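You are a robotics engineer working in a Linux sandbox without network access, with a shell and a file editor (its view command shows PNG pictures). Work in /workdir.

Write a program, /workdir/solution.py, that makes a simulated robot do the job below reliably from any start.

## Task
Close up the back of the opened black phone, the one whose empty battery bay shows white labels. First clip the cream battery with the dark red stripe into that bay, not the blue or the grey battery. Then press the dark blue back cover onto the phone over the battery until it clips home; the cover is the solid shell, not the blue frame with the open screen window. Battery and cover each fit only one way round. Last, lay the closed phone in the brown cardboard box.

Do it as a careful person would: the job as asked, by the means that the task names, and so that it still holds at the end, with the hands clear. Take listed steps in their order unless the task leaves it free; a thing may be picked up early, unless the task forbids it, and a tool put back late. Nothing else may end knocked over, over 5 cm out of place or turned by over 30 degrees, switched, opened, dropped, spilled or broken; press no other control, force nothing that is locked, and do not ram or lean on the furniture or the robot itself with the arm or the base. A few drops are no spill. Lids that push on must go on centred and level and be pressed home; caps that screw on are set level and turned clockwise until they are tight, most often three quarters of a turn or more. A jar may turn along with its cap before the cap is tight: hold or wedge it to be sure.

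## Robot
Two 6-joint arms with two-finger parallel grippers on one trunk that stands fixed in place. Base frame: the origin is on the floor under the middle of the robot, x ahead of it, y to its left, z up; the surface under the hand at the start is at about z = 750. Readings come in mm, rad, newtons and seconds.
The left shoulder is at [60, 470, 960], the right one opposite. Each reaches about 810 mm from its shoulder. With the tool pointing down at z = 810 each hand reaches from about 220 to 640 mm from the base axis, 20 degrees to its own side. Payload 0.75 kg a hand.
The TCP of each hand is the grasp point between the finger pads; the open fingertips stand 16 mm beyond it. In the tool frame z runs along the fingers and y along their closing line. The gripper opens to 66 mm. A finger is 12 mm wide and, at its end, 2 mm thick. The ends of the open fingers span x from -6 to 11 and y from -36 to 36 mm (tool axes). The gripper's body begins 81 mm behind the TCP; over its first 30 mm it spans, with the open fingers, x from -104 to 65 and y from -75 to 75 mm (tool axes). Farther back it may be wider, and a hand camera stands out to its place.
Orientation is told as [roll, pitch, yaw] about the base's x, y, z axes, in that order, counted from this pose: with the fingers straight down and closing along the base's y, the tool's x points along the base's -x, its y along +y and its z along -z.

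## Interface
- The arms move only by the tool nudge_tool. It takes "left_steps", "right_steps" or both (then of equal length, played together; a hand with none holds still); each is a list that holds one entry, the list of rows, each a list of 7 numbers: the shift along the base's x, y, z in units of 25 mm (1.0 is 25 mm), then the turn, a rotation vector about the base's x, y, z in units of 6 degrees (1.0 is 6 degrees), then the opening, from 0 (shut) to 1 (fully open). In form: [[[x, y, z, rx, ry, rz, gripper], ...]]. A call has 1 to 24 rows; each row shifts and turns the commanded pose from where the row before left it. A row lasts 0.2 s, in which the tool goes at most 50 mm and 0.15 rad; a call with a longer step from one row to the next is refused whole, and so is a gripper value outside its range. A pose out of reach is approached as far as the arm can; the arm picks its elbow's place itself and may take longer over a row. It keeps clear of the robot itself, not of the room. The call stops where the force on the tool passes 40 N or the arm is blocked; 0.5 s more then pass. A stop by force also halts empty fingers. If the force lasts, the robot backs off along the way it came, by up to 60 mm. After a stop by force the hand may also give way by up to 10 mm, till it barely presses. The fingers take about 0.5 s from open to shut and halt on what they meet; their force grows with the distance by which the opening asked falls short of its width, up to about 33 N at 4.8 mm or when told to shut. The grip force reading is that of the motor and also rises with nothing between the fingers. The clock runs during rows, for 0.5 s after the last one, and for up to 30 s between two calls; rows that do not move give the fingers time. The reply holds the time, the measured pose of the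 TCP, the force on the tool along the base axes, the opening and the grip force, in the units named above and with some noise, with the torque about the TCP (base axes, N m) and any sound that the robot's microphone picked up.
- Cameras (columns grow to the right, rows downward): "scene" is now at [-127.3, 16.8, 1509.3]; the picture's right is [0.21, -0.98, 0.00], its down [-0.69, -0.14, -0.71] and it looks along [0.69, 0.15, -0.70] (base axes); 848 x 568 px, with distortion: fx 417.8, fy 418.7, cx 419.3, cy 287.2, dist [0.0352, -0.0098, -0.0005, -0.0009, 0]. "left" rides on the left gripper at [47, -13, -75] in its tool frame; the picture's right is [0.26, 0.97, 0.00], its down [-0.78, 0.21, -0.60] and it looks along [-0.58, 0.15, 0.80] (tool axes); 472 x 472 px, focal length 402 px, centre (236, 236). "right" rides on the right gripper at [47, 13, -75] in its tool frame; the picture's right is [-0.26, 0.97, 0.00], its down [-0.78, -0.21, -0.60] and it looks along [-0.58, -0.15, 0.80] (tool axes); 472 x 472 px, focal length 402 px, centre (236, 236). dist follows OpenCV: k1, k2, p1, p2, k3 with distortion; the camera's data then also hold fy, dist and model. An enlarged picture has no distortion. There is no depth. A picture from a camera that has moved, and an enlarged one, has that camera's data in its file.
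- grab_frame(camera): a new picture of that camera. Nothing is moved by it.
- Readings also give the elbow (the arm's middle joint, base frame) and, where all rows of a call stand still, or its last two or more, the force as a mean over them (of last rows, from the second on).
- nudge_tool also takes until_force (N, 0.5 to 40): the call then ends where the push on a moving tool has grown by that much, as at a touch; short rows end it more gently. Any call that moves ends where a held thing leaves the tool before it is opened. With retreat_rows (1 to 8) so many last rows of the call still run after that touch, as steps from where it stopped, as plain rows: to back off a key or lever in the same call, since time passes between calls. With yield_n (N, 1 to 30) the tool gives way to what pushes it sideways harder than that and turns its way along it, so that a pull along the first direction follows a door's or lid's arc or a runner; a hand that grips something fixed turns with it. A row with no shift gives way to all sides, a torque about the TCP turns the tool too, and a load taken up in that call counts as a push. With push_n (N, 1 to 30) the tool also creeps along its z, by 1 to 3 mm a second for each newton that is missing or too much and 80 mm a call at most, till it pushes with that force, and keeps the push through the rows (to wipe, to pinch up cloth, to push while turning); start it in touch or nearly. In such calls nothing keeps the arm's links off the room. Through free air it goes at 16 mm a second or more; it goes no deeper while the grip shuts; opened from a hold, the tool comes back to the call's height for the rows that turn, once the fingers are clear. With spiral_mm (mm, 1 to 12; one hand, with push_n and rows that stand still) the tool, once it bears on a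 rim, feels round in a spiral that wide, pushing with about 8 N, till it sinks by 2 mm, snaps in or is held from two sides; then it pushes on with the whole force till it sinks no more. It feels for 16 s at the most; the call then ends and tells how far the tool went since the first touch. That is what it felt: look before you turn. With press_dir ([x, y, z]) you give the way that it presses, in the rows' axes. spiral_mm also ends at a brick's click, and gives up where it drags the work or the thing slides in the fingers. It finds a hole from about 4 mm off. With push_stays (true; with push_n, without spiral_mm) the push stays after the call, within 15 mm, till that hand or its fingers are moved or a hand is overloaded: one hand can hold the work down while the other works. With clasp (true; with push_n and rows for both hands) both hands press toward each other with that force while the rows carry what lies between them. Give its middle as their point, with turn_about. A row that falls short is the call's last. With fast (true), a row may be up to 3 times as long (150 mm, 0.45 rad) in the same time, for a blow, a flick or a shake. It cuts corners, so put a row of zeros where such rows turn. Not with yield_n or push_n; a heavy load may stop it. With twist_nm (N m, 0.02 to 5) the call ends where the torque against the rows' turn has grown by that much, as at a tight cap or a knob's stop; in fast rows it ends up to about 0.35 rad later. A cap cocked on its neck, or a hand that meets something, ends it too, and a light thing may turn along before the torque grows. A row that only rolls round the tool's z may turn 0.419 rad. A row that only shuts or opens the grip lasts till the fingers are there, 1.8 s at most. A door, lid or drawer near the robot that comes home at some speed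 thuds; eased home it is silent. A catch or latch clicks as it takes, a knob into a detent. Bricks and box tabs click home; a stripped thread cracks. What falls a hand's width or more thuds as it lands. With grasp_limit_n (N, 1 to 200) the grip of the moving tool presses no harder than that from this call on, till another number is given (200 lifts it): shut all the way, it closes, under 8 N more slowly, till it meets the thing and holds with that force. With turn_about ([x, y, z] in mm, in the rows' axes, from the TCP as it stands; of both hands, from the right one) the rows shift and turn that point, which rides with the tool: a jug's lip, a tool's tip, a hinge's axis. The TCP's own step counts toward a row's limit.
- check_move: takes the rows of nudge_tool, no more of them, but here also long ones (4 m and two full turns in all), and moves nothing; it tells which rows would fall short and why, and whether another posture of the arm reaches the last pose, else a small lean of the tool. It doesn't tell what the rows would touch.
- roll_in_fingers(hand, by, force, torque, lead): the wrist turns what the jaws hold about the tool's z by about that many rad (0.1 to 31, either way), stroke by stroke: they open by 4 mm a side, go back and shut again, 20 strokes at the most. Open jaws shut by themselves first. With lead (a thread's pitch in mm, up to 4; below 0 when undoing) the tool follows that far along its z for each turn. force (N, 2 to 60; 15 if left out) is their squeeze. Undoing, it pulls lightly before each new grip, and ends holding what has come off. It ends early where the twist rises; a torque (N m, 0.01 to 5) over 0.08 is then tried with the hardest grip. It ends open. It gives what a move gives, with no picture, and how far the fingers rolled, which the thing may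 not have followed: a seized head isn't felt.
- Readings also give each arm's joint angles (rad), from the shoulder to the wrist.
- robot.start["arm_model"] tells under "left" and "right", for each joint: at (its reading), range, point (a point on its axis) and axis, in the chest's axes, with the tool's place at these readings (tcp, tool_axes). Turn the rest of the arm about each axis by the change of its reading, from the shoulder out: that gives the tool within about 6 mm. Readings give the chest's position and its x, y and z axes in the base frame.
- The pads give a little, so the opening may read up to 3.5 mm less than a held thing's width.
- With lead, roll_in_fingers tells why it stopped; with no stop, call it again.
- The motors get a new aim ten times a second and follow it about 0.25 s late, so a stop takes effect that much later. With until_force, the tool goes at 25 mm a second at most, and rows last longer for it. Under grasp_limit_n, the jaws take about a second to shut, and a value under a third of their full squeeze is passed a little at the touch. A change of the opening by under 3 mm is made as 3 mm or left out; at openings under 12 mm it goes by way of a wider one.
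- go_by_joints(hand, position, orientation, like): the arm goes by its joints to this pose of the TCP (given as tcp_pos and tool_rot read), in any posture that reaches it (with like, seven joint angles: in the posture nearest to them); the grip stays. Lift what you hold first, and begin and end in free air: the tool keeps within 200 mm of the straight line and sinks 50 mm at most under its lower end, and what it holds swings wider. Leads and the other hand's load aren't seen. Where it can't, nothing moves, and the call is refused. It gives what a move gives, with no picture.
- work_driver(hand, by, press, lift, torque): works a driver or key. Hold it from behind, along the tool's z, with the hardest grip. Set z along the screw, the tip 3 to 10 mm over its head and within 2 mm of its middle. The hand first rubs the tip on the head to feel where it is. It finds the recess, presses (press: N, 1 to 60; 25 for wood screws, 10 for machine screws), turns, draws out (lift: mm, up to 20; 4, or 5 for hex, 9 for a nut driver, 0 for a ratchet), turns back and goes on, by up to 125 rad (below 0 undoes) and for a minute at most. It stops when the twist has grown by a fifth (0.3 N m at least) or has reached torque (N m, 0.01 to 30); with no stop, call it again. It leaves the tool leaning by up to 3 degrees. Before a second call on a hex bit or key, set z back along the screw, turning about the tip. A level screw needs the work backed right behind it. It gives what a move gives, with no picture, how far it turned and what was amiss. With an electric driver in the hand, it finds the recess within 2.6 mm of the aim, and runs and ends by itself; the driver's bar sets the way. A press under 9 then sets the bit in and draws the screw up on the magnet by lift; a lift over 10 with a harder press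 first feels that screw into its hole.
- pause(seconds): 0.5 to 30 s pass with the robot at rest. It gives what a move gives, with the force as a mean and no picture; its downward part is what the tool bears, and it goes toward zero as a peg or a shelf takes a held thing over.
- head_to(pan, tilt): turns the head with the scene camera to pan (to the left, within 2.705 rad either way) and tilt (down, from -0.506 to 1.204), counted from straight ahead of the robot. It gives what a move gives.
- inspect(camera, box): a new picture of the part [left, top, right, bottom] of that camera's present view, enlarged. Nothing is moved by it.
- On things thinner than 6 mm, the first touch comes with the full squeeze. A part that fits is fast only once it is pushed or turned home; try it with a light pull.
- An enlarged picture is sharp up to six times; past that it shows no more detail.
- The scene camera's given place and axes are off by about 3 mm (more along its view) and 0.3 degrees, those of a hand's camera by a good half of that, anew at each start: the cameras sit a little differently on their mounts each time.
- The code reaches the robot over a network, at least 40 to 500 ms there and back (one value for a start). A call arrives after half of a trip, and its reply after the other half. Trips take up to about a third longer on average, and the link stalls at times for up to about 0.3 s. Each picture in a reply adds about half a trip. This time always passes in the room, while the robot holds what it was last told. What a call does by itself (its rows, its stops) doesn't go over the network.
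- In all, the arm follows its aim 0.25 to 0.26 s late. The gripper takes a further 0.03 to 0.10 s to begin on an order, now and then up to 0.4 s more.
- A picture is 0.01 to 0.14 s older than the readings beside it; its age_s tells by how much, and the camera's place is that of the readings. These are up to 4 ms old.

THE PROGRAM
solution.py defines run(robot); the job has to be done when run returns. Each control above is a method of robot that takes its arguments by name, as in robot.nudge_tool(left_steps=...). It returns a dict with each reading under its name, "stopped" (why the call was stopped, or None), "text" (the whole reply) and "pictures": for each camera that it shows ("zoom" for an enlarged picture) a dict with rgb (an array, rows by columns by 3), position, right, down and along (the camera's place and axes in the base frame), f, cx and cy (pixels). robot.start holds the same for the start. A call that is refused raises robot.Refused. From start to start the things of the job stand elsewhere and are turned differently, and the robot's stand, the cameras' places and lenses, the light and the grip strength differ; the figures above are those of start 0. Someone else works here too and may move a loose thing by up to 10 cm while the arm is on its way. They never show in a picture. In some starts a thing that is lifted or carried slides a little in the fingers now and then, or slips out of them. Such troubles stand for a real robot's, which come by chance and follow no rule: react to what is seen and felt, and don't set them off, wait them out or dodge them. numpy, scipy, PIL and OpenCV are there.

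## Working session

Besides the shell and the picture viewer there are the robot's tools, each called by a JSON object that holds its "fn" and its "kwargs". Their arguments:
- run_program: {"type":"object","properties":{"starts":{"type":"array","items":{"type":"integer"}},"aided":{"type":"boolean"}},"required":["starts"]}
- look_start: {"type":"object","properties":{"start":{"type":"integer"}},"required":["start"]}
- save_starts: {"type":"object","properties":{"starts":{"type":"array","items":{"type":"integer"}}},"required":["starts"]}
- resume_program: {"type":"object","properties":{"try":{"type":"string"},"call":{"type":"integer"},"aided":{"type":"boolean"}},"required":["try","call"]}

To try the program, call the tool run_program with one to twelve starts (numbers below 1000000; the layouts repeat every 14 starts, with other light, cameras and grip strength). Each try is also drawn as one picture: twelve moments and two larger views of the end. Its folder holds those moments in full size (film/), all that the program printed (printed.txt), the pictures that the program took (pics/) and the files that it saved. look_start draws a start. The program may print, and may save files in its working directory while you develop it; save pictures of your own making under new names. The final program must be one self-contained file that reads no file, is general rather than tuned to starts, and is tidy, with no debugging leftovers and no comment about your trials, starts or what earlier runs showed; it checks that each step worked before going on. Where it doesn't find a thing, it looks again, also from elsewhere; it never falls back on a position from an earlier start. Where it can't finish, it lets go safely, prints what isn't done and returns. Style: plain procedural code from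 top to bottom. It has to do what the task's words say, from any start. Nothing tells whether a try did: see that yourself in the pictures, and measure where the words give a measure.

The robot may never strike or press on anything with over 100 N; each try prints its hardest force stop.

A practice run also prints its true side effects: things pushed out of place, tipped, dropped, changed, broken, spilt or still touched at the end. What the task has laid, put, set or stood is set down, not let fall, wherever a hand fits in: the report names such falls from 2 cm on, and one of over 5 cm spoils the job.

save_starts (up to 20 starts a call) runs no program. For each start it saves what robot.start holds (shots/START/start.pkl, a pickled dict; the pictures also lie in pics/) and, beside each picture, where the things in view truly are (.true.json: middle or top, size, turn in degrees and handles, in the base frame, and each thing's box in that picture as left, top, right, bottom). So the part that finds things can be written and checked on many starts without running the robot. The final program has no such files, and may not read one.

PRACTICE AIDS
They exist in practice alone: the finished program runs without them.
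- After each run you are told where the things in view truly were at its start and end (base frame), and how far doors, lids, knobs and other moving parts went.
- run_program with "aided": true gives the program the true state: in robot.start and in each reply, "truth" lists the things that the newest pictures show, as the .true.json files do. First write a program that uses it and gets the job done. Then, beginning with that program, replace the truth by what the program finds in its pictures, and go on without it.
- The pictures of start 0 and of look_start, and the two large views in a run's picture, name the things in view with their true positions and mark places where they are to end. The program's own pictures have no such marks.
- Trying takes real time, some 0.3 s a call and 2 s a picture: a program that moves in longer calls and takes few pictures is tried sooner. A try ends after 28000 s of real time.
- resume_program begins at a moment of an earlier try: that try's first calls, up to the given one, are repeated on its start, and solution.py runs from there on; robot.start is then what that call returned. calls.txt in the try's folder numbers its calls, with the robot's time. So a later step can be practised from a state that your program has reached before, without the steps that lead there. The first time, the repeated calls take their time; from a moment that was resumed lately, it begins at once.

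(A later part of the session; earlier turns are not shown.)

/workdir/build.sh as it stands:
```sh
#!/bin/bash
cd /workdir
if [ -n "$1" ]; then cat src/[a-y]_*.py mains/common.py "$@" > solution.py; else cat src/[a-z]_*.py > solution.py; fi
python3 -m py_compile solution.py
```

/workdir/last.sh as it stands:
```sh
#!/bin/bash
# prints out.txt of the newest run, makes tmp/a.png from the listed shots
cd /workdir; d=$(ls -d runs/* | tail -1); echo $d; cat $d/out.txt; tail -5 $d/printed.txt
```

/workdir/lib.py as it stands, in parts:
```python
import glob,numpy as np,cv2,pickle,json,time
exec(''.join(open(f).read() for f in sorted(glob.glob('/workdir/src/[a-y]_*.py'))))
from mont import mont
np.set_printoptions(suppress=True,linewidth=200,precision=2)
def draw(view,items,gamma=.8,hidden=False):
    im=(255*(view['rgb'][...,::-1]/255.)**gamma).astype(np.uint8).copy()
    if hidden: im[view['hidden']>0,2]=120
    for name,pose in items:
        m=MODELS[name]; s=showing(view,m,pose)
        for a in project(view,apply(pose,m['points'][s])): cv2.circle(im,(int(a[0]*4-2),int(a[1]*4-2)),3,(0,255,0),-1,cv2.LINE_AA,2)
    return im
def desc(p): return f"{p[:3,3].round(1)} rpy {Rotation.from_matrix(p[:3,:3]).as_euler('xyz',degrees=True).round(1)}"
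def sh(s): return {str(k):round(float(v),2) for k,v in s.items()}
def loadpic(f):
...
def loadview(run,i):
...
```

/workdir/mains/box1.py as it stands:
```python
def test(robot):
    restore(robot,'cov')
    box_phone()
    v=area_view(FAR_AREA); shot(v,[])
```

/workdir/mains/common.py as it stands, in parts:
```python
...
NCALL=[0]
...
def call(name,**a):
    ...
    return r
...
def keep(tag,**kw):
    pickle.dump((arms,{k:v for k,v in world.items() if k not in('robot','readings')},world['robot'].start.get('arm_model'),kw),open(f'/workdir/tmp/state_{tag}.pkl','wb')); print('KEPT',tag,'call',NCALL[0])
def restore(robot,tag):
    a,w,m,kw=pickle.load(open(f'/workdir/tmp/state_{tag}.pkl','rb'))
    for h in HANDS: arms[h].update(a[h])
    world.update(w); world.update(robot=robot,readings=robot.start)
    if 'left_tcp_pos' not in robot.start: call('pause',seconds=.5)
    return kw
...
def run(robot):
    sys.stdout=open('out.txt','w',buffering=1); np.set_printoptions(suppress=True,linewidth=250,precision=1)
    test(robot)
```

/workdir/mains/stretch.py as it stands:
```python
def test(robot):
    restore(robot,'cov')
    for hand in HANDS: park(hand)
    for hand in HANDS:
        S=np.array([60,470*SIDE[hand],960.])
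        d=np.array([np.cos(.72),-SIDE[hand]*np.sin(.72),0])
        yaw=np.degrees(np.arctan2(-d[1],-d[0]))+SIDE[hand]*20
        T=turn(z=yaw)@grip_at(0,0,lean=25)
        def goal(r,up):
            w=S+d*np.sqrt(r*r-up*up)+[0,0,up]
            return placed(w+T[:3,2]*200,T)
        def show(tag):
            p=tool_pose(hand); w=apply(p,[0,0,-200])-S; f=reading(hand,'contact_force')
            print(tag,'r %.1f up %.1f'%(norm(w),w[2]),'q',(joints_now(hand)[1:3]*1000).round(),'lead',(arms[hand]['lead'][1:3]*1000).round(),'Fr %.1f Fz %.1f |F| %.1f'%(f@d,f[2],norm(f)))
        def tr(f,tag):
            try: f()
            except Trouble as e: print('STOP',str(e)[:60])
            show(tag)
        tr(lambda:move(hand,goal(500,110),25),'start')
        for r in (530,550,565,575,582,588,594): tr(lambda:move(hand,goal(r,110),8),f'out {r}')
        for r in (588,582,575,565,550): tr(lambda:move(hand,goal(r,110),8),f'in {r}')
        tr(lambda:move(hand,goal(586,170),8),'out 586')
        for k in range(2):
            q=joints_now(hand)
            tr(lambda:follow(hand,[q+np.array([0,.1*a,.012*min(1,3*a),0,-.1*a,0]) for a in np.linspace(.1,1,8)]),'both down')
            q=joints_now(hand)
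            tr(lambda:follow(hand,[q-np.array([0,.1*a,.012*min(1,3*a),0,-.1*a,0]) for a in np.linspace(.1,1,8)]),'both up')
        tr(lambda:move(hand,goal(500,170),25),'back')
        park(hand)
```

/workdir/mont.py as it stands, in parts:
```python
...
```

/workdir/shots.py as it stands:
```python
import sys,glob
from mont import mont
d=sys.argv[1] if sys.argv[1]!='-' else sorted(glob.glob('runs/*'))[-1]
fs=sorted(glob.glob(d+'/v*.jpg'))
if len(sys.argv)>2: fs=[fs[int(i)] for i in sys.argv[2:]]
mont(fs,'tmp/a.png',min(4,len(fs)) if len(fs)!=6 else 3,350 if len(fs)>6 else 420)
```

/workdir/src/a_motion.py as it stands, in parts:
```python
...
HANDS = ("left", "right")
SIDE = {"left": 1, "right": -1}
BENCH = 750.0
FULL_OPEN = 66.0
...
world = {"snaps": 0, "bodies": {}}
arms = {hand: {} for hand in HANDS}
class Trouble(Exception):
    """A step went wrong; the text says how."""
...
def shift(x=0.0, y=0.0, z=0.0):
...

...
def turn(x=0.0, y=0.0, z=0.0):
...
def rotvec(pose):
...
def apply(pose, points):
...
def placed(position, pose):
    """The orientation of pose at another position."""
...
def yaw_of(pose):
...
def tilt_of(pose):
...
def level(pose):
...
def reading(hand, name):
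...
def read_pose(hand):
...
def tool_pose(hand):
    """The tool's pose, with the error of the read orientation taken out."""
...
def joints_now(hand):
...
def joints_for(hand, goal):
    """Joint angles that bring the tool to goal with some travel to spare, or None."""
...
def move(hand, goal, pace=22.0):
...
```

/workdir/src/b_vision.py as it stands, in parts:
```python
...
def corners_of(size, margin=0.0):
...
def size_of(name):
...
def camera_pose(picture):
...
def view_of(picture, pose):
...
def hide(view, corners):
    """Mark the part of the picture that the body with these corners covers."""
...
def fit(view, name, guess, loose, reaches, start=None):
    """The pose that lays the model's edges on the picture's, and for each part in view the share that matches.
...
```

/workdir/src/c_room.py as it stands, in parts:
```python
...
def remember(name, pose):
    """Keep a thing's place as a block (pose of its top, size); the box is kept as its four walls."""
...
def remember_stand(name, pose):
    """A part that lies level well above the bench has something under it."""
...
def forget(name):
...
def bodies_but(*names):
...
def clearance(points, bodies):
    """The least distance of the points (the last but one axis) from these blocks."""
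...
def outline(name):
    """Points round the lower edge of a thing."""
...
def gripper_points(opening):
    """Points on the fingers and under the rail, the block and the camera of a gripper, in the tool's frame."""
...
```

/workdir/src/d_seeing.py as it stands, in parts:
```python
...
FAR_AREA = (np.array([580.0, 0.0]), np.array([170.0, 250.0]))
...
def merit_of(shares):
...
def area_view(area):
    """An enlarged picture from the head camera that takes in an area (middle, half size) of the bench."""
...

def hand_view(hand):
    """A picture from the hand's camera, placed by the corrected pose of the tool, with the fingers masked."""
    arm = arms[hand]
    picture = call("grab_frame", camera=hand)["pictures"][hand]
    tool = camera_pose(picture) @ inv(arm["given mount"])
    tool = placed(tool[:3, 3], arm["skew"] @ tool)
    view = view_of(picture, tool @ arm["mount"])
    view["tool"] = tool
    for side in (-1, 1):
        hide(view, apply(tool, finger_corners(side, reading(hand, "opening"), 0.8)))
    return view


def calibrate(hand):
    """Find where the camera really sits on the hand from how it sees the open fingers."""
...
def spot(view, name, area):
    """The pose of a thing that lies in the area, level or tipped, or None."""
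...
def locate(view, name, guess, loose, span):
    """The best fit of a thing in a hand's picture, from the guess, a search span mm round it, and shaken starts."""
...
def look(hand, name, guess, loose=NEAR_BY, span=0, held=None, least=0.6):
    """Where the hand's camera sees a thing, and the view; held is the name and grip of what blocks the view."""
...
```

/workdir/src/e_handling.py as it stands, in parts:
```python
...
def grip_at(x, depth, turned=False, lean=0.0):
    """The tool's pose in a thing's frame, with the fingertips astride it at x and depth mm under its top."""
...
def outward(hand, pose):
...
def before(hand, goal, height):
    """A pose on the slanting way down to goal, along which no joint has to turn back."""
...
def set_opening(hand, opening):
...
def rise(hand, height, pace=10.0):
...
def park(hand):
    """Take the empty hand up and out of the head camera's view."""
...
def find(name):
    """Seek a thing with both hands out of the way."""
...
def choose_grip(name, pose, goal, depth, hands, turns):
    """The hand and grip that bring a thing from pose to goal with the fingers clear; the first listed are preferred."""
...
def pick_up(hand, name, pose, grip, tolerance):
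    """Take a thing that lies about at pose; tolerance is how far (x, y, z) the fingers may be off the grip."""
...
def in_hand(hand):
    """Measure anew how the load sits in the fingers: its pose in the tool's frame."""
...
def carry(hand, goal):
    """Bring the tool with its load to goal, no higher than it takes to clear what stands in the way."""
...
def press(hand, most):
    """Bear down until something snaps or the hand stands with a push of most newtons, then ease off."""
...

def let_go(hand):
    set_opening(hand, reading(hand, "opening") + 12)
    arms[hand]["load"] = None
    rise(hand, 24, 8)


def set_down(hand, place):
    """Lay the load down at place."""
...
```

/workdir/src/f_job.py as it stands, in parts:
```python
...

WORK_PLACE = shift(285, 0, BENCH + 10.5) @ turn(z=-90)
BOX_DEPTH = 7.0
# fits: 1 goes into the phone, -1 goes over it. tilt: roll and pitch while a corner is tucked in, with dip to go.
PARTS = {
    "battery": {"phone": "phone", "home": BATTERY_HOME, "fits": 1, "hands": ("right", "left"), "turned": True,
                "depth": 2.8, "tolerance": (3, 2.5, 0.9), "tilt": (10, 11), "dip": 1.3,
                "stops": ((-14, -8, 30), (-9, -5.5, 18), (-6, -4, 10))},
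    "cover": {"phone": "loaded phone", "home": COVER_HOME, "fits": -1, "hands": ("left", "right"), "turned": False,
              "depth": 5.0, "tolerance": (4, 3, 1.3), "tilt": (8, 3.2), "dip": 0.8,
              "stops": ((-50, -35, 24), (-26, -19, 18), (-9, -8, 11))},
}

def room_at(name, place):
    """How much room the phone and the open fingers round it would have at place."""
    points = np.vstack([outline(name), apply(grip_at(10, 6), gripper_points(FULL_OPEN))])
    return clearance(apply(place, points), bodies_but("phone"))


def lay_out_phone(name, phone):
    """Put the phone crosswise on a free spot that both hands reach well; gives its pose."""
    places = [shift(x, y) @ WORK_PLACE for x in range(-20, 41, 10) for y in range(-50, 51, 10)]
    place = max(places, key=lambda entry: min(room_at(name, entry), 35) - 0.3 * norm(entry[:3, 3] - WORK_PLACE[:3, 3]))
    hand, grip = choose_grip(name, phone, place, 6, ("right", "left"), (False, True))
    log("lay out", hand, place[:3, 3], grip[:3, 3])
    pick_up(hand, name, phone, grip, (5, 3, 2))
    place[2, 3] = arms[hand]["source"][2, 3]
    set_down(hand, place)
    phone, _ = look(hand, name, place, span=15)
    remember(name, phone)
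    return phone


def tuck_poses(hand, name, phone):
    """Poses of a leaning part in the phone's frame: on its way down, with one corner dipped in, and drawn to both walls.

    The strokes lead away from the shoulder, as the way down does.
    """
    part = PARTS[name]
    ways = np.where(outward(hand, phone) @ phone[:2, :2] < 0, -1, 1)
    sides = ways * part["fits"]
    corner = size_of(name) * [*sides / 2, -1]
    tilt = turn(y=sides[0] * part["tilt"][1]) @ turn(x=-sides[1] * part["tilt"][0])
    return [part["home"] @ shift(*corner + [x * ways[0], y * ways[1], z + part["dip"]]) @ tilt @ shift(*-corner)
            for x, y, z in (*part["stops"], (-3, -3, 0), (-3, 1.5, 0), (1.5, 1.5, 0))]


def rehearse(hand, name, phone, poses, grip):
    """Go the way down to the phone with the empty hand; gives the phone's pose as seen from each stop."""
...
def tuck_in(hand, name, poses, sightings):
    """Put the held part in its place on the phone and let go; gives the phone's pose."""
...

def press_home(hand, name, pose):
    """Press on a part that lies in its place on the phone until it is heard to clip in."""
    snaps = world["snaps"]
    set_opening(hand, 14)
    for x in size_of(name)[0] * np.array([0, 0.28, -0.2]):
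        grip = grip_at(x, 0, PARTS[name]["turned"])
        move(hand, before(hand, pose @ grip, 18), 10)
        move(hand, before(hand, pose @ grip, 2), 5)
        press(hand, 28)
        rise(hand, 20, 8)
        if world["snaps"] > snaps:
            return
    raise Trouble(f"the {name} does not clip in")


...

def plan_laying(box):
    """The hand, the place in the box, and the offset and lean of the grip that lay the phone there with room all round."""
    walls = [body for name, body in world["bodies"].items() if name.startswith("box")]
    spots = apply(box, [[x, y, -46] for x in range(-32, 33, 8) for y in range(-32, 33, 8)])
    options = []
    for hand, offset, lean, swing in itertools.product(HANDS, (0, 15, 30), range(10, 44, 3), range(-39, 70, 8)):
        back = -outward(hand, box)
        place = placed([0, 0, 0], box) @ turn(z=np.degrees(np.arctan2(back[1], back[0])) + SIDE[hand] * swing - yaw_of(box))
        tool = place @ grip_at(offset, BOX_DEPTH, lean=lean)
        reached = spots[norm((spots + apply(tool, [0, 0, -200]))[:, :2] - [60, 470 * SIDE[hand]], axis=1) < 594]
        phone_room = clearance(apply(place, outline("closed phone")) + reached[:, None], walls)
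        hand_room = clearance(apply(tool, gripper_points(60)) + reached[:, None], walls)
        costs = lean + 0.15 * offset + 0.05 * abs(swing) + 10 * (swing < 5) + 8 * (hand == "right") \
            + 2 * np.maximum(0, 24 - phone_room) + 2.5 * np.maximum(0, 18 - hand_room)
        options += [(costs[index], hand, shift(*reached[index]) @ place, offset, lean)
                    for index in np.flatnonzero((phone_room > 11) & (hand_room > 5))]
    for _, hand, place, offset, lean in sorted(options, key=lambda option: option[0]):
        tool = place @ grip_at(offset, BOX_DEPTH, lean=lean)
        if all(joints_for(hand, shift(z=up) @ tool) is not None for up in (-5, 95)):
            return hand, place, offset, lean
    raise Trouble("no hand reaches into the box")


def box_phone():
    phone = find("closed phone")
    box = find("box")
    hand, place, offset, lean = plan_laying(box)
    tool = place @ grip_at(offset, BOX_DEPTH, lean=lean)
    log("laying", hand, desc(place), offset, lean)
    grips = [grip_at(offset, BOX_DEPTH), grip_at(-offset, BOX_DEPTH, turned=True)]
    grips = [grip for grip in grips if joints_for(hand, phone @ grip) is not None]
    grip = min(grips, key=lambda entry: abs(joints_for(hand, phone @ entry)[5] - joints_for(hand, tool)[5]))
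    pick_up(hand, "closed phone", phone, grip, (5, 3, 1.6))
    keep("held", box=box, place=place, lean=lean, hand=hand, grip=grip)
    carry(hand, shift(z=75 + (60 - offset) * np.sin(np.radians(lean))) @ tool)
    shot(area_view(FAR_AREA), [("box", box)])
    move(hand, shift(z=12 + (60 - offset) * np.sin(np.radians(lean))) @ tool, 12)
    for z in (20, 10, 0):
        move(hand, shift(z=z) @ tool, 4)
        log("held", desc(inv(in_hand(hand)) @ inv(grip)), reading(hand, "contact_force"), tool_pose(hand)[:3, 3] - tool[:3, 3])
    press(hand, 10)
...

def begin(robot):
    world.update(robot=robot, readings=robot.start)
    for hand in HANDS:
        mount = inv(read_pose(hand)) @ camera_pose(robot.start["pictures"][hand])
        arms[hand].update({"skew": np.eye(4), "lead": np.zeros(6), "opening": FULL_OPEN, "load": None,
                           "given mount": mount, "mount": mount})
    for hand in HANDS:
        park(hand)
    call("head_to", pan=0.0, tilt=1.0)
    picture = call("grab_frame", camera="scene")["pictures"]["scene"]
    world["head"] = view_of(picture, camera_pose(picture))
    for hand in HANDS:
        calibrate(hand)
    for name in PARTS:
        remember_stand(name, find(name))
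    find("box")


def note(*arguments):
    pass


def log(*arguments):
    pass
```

```bash
cd /workdir && python3 - <<'E'
s=open('src/f_job.py').read()
a=s.index("def plan_laying(box):"); b=s.index("def begin(robot):")
new='''def plan_laying(box):
    """The hand, the tool's last pose in the box and the grip's offset that lay the phone there with room all round.

    The tool leans outward to reach that far, and its long block points back over the near wall.
    """
    walls = [body for name, body in world["bodies"].items() if name.startswith("box")]
    grid = np.array(list(itertools.product(range(-32, 33, 8), range(-32, 33, 8), (0, 8, 15))))
    spots = apply(box, grid + [0, 0, -46])
    options = []
    for hand, lean, swing in itertools.product(HANDS, range(10, 44, 3), range(-39, 66, 8)):
        back = -outward(hand, box)
        place = placed([0, 0, 0], box) @ turn(z=np.degrees(np.arctan2(back[1], back[0])) + SIDE[hand] * swing - yaw_of(box))
        tool = place @ grip_at(0, BOX_DEPTH, lean=lean)
        wrists = spots + tool[:3, 3] - 200 * (inv(arms[hand]["skew"]) @ tool)[:3, 2]
        reached = np.flatnonzero(norm(wrists[:, :2] - [60, 470 * SIDE[hand]], axis=1) < 584)
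        points = apply(tool, gripper_points(58))
        hand_room = clearance(points[points[:, 2] < 70] + spots[reached, None], walls)
        for offset in (0, 15, 30):
            phone_room = clearance(apply(place @ shift(-offset), outline("closed phone")) + spots[reached, None], walls)
            costs = (0.6 * lean + 0.15 * offset + grid[reached, 2] + 22 * (swing < 9) + 6 * (hand == "right")
                     + 2.5 * np.maximum(0, 24 - phone_room) + 2.5 * np.maximum(0, 17 - hand_room))
            options += [(cost, hand, shift(*spots[index]) @ tool, offset)
                        for cost, index, clear in zip(costs, reached, (phone_room > 11) & (hand_room > 4)) if clear]
    for _, hand, tool, offset in sorted(options, key=lambda option: option[0]):
        if all(joints_for(hand, shift(z=up) @ tool) is not None for up in (-8, 100)):
            return hand, tool, offset
    raise Trouble("no hand reaches into the box")


def box_phone():
    """Lay the closed phone in the box: its low end meets the floor first, then it turns level between the fingertips."""
    box = find("box")
    phone = find("closed phone")
    hand, tool, offset = plan_laying(box)
    log("laying", hand, desc(inv(box) @ tool @ inv(grip_at(0, BOX_DEPTH))), offset, joints_for(hand, tool).round(3).tolist())
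    grips = [grip_at(offset, BOX_DEPTH), grip_at(-offset, BOX_DEPTH, turned=True)]
    grips = [grip for grip in grips if joints_for(hand, phone @ grip) is not None]
    if not grips:
        raise Trouble(f"the {hand} hand does not reach the closed phone")
    grip = min(grips, key=lambda entry: abs(joints_for(hand, phone @ entry)[5] - joints_for(hand, tool)[5]))
    held = pick_up(hand, "closed phone", phone, grip, (5, 3, 1.6))
    hang = (60 - offset) * np.sin(np.radians(tilt_of(inv(box) @ tool @ held)))
    carry(hand, shift(z=68 + hang) @ tool)
    view = area_view(FAR_AREA)
    hide_arm(view, hand)
    seen = spot(view, "box", FAR_AREA)
    if seen is not None and clearance(apply(seen, corners_of(size_of("box"))), [(box, size_of("box"))]) > 1000:
        pass
    log("box again", None if seen is None else desc(inv(box) @ seen))
    for height in np.arange(hang + 4, -9, -7):
        move(hand, shift(z=height) @ tool, 10 if height > hang else 4)
        slope = tilt_of(inv(box) @ tool_pose(hand) @ in_hand(hand))
        log("down", round(height), "slope", round(slope, 1), reading(hand, "contact_force"), tool_pose(hand)[:3, 3] - tool[:3, 3], joints_now(hand)[1:3].round(3).tolist())
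        if slope < 4:
            break
    pose = tool_pose(hand) @ arms[hand]["held"]
    let_go(hand, 7.5)
    pose, _ = look(hand, "closed phone", pose)
    log("lies", desc(inv(box) @ pose))
    rise(hand, 75)
    park(hand)


'''
s=s[:a]+new+s[b:]
s=s.replace("BOX_DEPTH = 7.0","BOX_DEPTH = 6.5")
open('src/f_job.py','w').write(s)

s=open('src/e_handling.py').read()
s=s.replace('''def let_go(hand):
    set_opening(hand, reading(hand, "opening") + 12)''','''def let_go(hand, wider=12.0):
    set_opening(hand, reading(hand, "opening") + wider)''')
open('src/e_handling.py','w').write(s)

s=open('src/d_seeing.py').read()
s=s.replace('''def hand_view(hand):''','''def hide_arm(view, hand):
    """Mark the part of a head camera's picture that the arm and its load cover."""
    tool, elbow = tool_pose(hand), reading(hand, "elbow")
    cube = 45 * np.array(list(itertools.product((-1, 1), repeat=3)))
    wrist = apply(tool, [0, 0, -200])
    hide(view, np.vstack([apply(tool, gripper_points(FULL_OPEN)), wrist + cube]))
    hide(view, np.vstack([wrist + cube, elbow + cube]))
    if arms[hand]["load"]:
        hide(view, apply(tool @ arms[hand]["held"], corners_of(size_of(arms[hand]["load"]), 6)))


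def hand_view(hand):''')
open('src/d_seeing.py','w').write(s)
E
cat > t_box.py <<'E'
from lib import *
import types
st=pickle.load(open('shots/0/start.pkl','rb')); world['robot']=types.SimpleNamespace(start=st)
for h in HANDS: arms[h]['skew']=np.eye(4)
B={0:(549,42,-176),1:(615,85,90),2:(557,-44,-10),3:(581,-29,102),4:(522,-28,76),5:(532,-66,85),6:(575,-22,-77),7:(554,12,-3),8:(574,-39,174),9:(557,-8,-63),10:(550,38,180),11:(594,-57,-21),12:(535,0,96),13:(506,11,-87),'far':(630,0,0),'far2':(620,-30,90)}
for k,(x,y,yaw) in B.items():
    box=shift(x,y,810)@turn(z=yaw); remember('box',box); t0=time.time()
    try: h,tool,off=plan_laying(box)
    except Trouble as e: print(k,e); continue
    W=bodies_but(); pl=tool@inv(grip_at(0,BOX_DEPTH)); lean=tilt_of(pl); pl=level(pl)@shift(-off)
    print(k,h,off,round(lean),(inv(box)@pl)[:3,3].round(),round(yaw_of(pl)),'room',clearance(apply(pl,outline('closed phone')),W).round(),clearance(apply(tool,gripper_points(58)),W).round(),joints_for(h,tool),'bracket',apply(tool,[-104,0,-92]).round(),round(time.time()-t0,1))
E
python3 t_box.py; ./build.sh mains/box1.py
```

```text
0 left 0 22 [ 10.   7. -46.] 172 room 22.0 15.0 [ 0.82  1.1   0.75 -0.28  1.   -2.35] bracket [403.  53. 818.] 3.4
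1 left 0 28 [ 16.   3. -47.] 178 room 17.0 14.0 [ 0.68  1.11  0.77 -0.38  0.89 -2.31] bracket [470. 105. 803.] 2.0
2 right 0 28 [-11.   7. -47.] 180 room 22.0 16.0 [ 0.85  1.12  0.75 -0.44  0.98 -2.09] bracket [405. -34. 803.] 3.0
3 right 0 31 [ -0.   3. -47.] -165 room 16.0 14.0 [ 0.79  1.12  0.77 -0.36  0.8  -2.43] bracket [438. -68. 795.] 2.1
4 right 0 28 [ -8.   3. -47.] 167 room 17.0 18.0 [ 0.91  1.12  0.76 -0.5   1.1  -1.81] bracket [378.  -2. 803.] 4.3
5 right 0 10 [-16.   1. -46.] 172 room 18.0 21.0 [ 0.74  1.09  0.74 -0.15  1.2  -2.21] bracket [408. -64. 846.] 3.9
6 right 0 31 [  0.  -3. -47.] -164 room 16.0 14.0 [ 0.8   1.12  0.77 -0.36  0.8  -2.43] bracket [433. -63. 795.] 2.2
7 left 0 31 [-11.  -8. -47.] 170 room 22.0 14.0 [ 0.87  1.13  0.76 -0.45  0.88 -2.21] bracket [400.  30. 795.] 2.9
8 right 0 31 [ 11.  -7. -47.] -173 room 21.0 12.0 [ 0.82  1.12  0.78 -0.45  0.86 -2.21] bracket [420. -48. 795.] 2.3
9 right 0 28 [ -0.  -3. -47.] -154 room 17.0 18.0 [ 0.8   1.1   0.79 -0.23  0.8  -2.67] bracket [426. -72. 803.] 2.8
10 left 15 19 [ 11.   0. -46.] 180 room 24.0 17.0 [ 0.83  1.1   0.74 -0.28  1.08 -2.21] bracket [389.  39. 825.] 3.2
11 right 0 28 [ -8.  -3. -47.] -111 room 17.0 18.0 [0.58 1.13 0.74 0.36 0.9  2.35] bracket [ 534. -190.  803.] 2.0
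12 right 0 28 [-16.   3. -47.] -176 room 17.0 17.0 [ 0.88  1.12  0.76 -0.43  0.96 -2.14] bracket [391. -25. 803.] 3.7
13 left 0 22 [ -8.  -2. -46.] -177 room 18.0 24.0 [ 0.9   1.1   0.76 -0.36  1.08 -2.05] bracket [366.  11. 818.] 4.9
far no hand reaches into the box
far2 right 0 43 [-16.   4. -40.] -175 room 14.0 4.0 [ 0.78  1.16  0.76 -0.71  0.73 -2.02] bracket [468. -60. 772.] 1.1
```

{"fn": "resume_program", "kwargs": {"try": "024_start14", "call": 132, "aided": true}}

```text
start 14: the program ran to its end; ended at 235 s after 36 calls; force stops 0; side effects: none; picture: runs/028_start14/film.png
truly, at the start (base frame, mm): opened keypad phone middle [353.0, 26.0, 756.0], turned 151.0 degrees; box for repaired phones top [549.0, 42.0, 752.0], turned -176.0 degrees; cream phone battery middle [350.0, -100.0, 788.0], turned 90.0 degrees; phone back cover middle [350.0, 150.0, 781.0], turned 90.0 degrees; small transformer middle [355.0, -100.0, 767.0], turned 90.0 degrees; solder wire spool middle [365.0, 150.0, 763.0], turned 90.0 degrees; hot air heat knob middle [419.0, -252.0, 808.0], turned to -0.0 degrees (shut -120.0, open 120.0); hot air station flex middle [463.0, 118.0, 757.0]; hot air switch middle [424.0, -295.0, 807.0], turned to 12.0 degrees (shut 12.0, open -12.0); hot air station plug middle [460.0, 350.0, 783.0], turned 90.0 degrees; grey phone battery middle [495.0, 200.0, 753.0], turned 172.0 degrees; hot air station middle [495.0, -266.0, 817.0], turned -90.0 degrees; hot air handpiece middle [534.0, -188.0, 795.0], turned -180.0 degrees; blue phone battery middle [555.0, 175.0, 753.0], turned -160.0 degrees; box for repaired phones middle [549.0, 42.0, 780.0], turned -176.0 degrees; hot air cradle middle [543.0, -188.0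, 780.0], turned 90.0 degrees
truly, at the end (base frame, mm): opened keypad phone middle [545.0, 31.0, 759.0], turned -100.0 degrees; box for repaired phones top [548.0, 42.0, 752.0], turned -176.0 degrees; hot air switch middle [424.0, -295.0, 807.0], turned to 12.0 degrees (shut 12.0, open -12.0); hot air heat knob middle [419.0, -252.0, 808.0], turned to -0.0 degrees (shut -120.0, open 120.0); green flux lid middle [280.0, 480.0, 771.0], turned 90.0 degrees; flux jar middle [280.0, 480.0, 762.0], turned 90.0 degrees; hot air station plug middle [460.0, 350.0, 783.0], turned 90.0 degrees; solder wire spool middle [365.0, 150.0, 763.0], turned 90.0 degrees; hot air station middle [495.0, -266.0, 817.0], turned -90.0 degrees; charging hub plug middle [460.0, 447.0, 783.0], turned 90.0 degrees; small transformer middle [355.0, -100.0, 767.0], turned 90.0 degrees; parts tray middle [280.0, 600.0, 759.0], turned 90.0 degrees; grey phone battery middle [495.0, 200.0, 753.0], turned 172.0 degrees; hot air station flex middle [463.0, 118.0, 757.0]; hot air handpiece middle [534.0, -188.0, 795.0], turned -180.0 degrees; hot air cradle middle [543.0, -188.0, 780.0], turned 90.0 degrees
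truly, parts that move: hot air heat knob turns from -120 (shut) to 120 (open) degrees: -0 at the start, -0 to -0 on the way, -0 at the end; hot air switch turns from 12 (shut) to -12 (open) degrees: 12 at the start, 12 to 12 on the way, 12 at the end
```

```bash
cd /workdir && ./last.sh | cut -c1-260; python3 shots.py - 7 8 9 11 13 -2 -1
```

```text
runs/028_start14
  [0] #3 box [547.2  38.9 811.1] rpy [-0.1  0.6  4.3] body:0.98
  [1] #4 closed phone [282.8  -4.5 765.2] rpy [  0.8   0.  -91.1] body:1.00 windows:1.00
   laying left [ -2.7  -7.4 -46.6] rpy [  0.   25.  167.2] 0 [0.82, 1.105, 0.759, -0.314, 0.962, -2.4]
  [2] #7 closed phone [290.2   1.4 762. ] rpy [  1.    0.7 -90.7] body:1.00 windows:1.00
  [3] #9 closed phone [289.1   0.7 761.9] rpy [ -0.1   0.3 -91. ] body:1.00 windows:1.00
  [4] #11 closed phone [288.7   0.4 761.5] rpy [  0.1   0.3 -90.9] body:1.00 windows:1.00
  [5] #13 closed phone [288.5   0.8 761.6] rpy [  0.    0.2 -90.9] body:1.00 windows:1.00
   miss [-0.5  1.3  0.7]
  [6] #16 closed phone [289.3  -2.1 777.1] rpy [ -0.1   0.2 -91.2] body:0.99 windows:1.00
   lifts [ 0  0  0  0  0  0 12 24 24 24 20 20 16 12 12 16 16 16 12  0  0]
  [7] #18 closed phone [542.7  31.3 846.6] rpy [ -0.6  20.6 171.3] body:1.00 windows:1.00
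  [8] #19 box [547.4  38.9 811. ] rpy [-0.1  0.4  4.3] body:0.95
   box again [ 0.2  0.  -0.1] rpy [ 0.  -0.2  0. ]
  [9] #21 closed phone [543.9  30.8 798. ] rpy [ -0.   24.7 171.2] body:1.00 windows:1.00
   down 29 slope 25.2 [ 5.2 -4.2  4. ] [-1.  -0.1 34.1] [1.041, 0.776]
  [10] #23 closed phone [545.5  30.3 787.4] rpy [  0.5  24.7 171.8] body:1.00 windows:1.00
   down 22 slope 25.1 [-10.2  10.8   5.7] [ 0.6 -0.7 23.5] [1.06, 0.776]
  [11] #25 closed phone [547.3  30.3 784.8] rpy [  0.4  21.7 172.2] body:1.00 windows:1.00
   down 15 slope 22.1 [-8.6 10.   7.3] [ 2.  -0.9 20.9] [1.068, 0.77]
  [12] #27 closed phone [547.4  30.4 775. ] rpy [  0.1  11.1 171.4] body:0.88 windows:1.00
   down 8 slope 11.6 [-4.5  5.9  7.2] [ 1.8 -0.4 10.5] [1.089, 0.763]
  [13] #29 closed phone [546.5  30.8 766.6] rpy [  0.2   2.2 171.3] body:0.90 windows:1.00
   down 1 slope 2.7 [ 9.  -8.8  9.3] [ 1.  -0.1  0.9] [1.106, 0.76]
  [14] #32 closed phone [546.6  30.6 766.2] rpy [  0.6   0.9 170.8] body:0.97 windows:0.92
   lies [ -0.7  -8.2 -44.9] rpy [  0.3   1.4 166.5]
```

View /workdir/tmp/a.png

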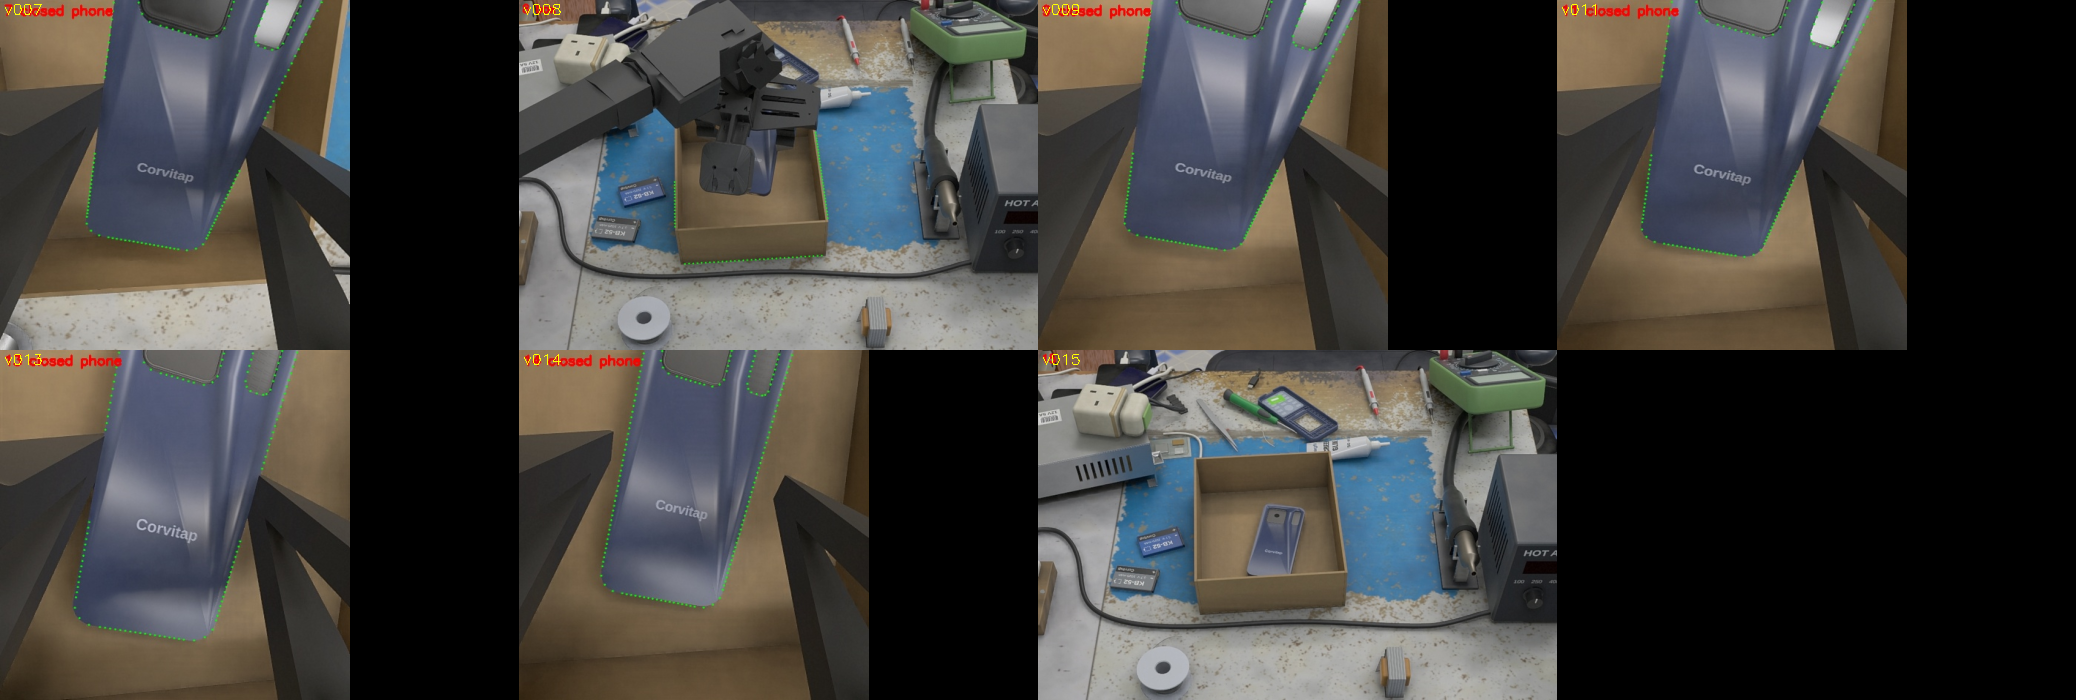

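```bash
cd /workdir
python3 - <<'E'
s=open('src/f_job.py').read()

a=s.index("def room_at(name, place):"); b=s.index("def tuck_poses(")
s=s[:a]+'''def room_at(name, place):
    """How much room a thing and the open fingers round it would have at place."""
    points = np.vstack([outline(name), apply(grip_at(0, 6), gripper_points(FULL_OPEN))])
    return clearance(apply(place, points), bodies_but(name.split()[-1]))


def free_place(name):
    """A place on the bench with room round it, near the one that suits the thing best."""
    best = shift(z=size_of(name)[2]) @ (PARTS[name]["aside"] if name in PARTS else WORK_PLACE)
    places = [shift(x, y) @ best for x in range(-20, 41, 10) for y in range(-70, 71, 10)]
    return max(places, key=lambda place: min(room_at(name, place), 35) - 0.3 * norm(place[:3, 3] - best[:3, 3]))


def put_in_free_place(name, pose):
    """Move a thing to where both the hands and the head camera get at it well; gives its new pose."""
    place = free_place(name)
    part = PARTS.get(name, {"depth": 6, "hands": ("right", "left"), "tolerance": (5, 3, 2)})
    hand, grip = choose_grip(name, pose, place, part["depth"], part["hands"], (False, True))
    log("lay out", name, hand, place[:3, 3], grip[:3, 3])
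    pick_up(hand, name, pose, grip, part["tolerance"])
    set_down(hand, place)
    pose, _ = look(hand, name, place, span=15)
    remember(name, pose)
    return pose


'''+s[b:]
s=s.replace("WORK_PLACE = shift(285, 0, BENCH + 10.5) @ turn(z=-90)","WORK_PLACE = shift(285, 0, BENCH) @ turn(z=-90)")
s=s.replace('''"stops": ((-14, -8, 30), (-9, -5.5, 18), (-6, -4, 10))},''','''"stops": ((-14, -8, 30), (-9, -5.5, 18), (-6, -4, 10)), "aside": shift(270, -140, BENCH) @ turn(z=-45)},''')
s=s.replace('''"stops": ((-50, -35, 24), (-26, -19, 18), (-9, -8, 11))},''','''"stops": ((-50, -35, 24), (-26, -19, 18), (-9, -8, 11)), "aside": shift(270, 160, BENCH) @ turn(z=-45)},''')

a=s.index("def press_home("); b=s.index("def plan_laying(box):")
s=s[:a]+'''def seat_of(hand, name, phone):
    """How a part lies on the phone: the phone's pose, and the part's pose relative to its home."""
    pose, view = look(hand, name, phone @ PARTS[name]["home"], span=10)
    if name == "battery":
        hide(view, apply(pose, corners_of(size_of(name), 1.0)))
        phone, shares = locate(view, "plain phone", phone, [3, 3, 1.5, 0.5, 0.5, 3], 0)
        note(view, "plain phone", phone, shares)
    return phone, inv(phone @ PARTS[name]["home"]) @ pose


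def press_home(hand, name, pose):
    """Press on a part that lies in its place on the phone until it is heard to clip in."""
    snaps = world["snaps"]
    set_opening(hand, 14)
    for x in size_of(name)[0] * np.array([0, 0.28, -0.2]):
        grip = grip_at(x, 0, PARTS[name]["turned"])
        move(hand, before(hand, pose @ grip, 18), 10)
        move(hand, before(hand, pose @ grip, 2), 5)
        press(hand, 28)
        rise(hand, 20, 8)
        if world["snaps"] > snaps:
            return
    raise Trouble(f"the {name} does not clip in")


def fit_part(name):
    part = PARTS[name]
    pose = find(name)
    if "phone" in world["bodies"] and clearance(apply(pose, outline(name)), [world["bodies"]["phone"]]) < 22:
        put_in_free_place(name, pose)
        pose = find(name)
    phone = find(part["phone"])
    if norm(phone[:2, 3] - WORK_PLACE[:2, 3]) > 75 or norm(rotvec(phone @ inv(WORK_PLACE))) > 0.2 or room_at("phone", phone) < 15:
        phone = put_in_free_place(part["phone"], phone)
    hand, grip = choose_grip(name, pose, phone @ part["home"], part["depth"], part["hands"], (part["turned"],))
    park(HANDS[1 - HANDS.index(hand)])
    poses = tuck_poses(hand, name, phone)
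    sightings = rehearse(hand, name, phone, poses, grip)
    pick_up(hand, name, pose, grip, part["tolerance"])
    phone = tuck_in(hand, name, poses, sightings)
    phone, seat = seat_of(hand, name, phone)
    log("SEAT", name, desc(seat))
    keep(name + "_tucked", phone=phone, hand=hand)
    if norm(seat[:2, 3]) > (2.2 if name == "battery" else 8) or tilt_of(seat) > (12 if name == "battery" else 6):
        raise SystemExit("not seated")
    press_home(hand, name, level(phone @ part["home"] @ seat))
    set_opening(hand, FULL_OPEN)
    phone, seat = seat_of(hand, name, phone)
    log("HOME", name, desc(seat))
    forget(name)


'''+s[b:]
s=s.replace('''    seen = spot(view, "box", FAR_AREA)
    if seen is not None and clearance(apply(seen, corners_of(size_of("box"))), [(box, size_of("box"))]) > 1000:
        pass
    log("box again", None if seen is None else desc(inv(box) @ seen))
''','''    seen, shares = fit(view, "box", box, [10, 10, 1, 0.5, 0.5, 10], (8, 5, 3, 2))
    note(view, "box", seen, shares)
    if merit_of(shares) < 0.6 or norm((inv(box) @ seen)[:2, 3]) > 7 or abs(yaw_of(inv(box) @ seen)) > 5:
        raise Trouble("the box is no longer where it was")
''')
a=s.index("def begin(robot):")
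s=s[:a]+'''def note(*arguments):
    pass


def log(*arguments):
    pass


def keep(*arguments, **more):
    pass
'''
open('src/f_job.py','w').write(s)

open('src/g_run.py','w').write('''

# ---------------------------------------------------------------- the run

def look_round():
    """Turn the head to the bench, check both hand cameras, and note what stands where."""
    for hand in HANDS:
        park(hand)
    call("head_to", pan=0.0, tilt=1.0)
    picture = call("grab_frame", camera="scene")["pictures"]["scene"]
    world["head"] = view_of(picture, camera_pose(picture))
    for hand in HANDS:
        calibrate(hand)
    for name in PARTS:
        remember_stand(name, find(name))
    find("box")


def clear_hands():
    """Lay down whatever is still held, and take both hands away."""
    for hand in HANDS:
        name = arms[hand]["load"]
        if name and reading(hand, "opening") > size_of(name)[1] - 5:
            set_down(hand, free_place(name))
        arms[hand]["load"] = None
        park(hand)


STEPS = [("find the things", look_round),
         ("clip the battery into the phone", lambda: fit_part("battery")),
         ("press the back cover home", lambda: fit_part("cover")),
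         ("lay the phone in the box", box_phone)]


def begin(robot):
    world.update(robot=robot, readings=robot.start)
    for hand in HANDS:
        mount = inv(read_pose(hand)) @ camera_pose(robot.start["pictures"][hand])
        arms[hand].update({"skew": np.eye(4), "lead": np.zeros(6), "opening": FULL_OPEN, "load": None,
                           "given mount": mount, "mount": mount})


def work(robot, first=0):
    for index, (text, step) in list(enumerate(STEPS))[first:]:
        log("STEP", text)
        for attempt in range(4):
            try:
                if attempt:
                    keep("trouble", step=index)
                    clear_hands()
                step()
                break
            except (Trouble, robot.Refused) as trouble:
                print(f"Trouble while trying to {text}: {trouble}")
        else:
            print("Not done:", ", ".join(text for text, _ in STEPS[index:]))
            return
        keep(f"step{index}")
    print("Done.")
''')

s=open('mains/common.py').read()
s=s.replace("open(f'/workdir/tmp/state_{tag}.pkl','wb')","open(f'state_{tag}_{NCALL[0]}.pkl','wb')")
s=s.replace("a,w,m,kw=pickle.load(open(f'/workdir/tmp/state_{tag}.pkl','rb'))","import glob; a,w,m,kw=pickle.load(open(glob.glob(f'/workdir/runs/{tag[0]}/state_*_{tag[1]}.pkl')[0],'rb')); NCALL[0]=tag[1]")
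s=s.replace("""    test(robot)""","""    try: test(robot)
    except SystemExit as e: print('EXIT',e)
    except Exception:
        import traceback; print('CRASH',traceback.format_exc()[-900:])""")
open('mains/common.py','w').write(s)
open('mains/full.py','w').write('''def test(robot):
    begin(robot); work(robot)
''')
E
cat > sum.sh <<'E'
#!/bin/bash
# summary of the runs with the given number
cd /workdir; for d in runs/$1_*; do echo "== $d"; grep -E "SEAT|HOME|Trouble|Not done|Done|EXIT|CRASH|Error|lies|heard|stopped|out of reach|laying|calibrated .* 0\.[0-8]" $d/out.txt | cut -c1-${2:-150}; done
E
chmod +x sum.sh; ./build.sh mains/full.py
```

```text
(no output)
```

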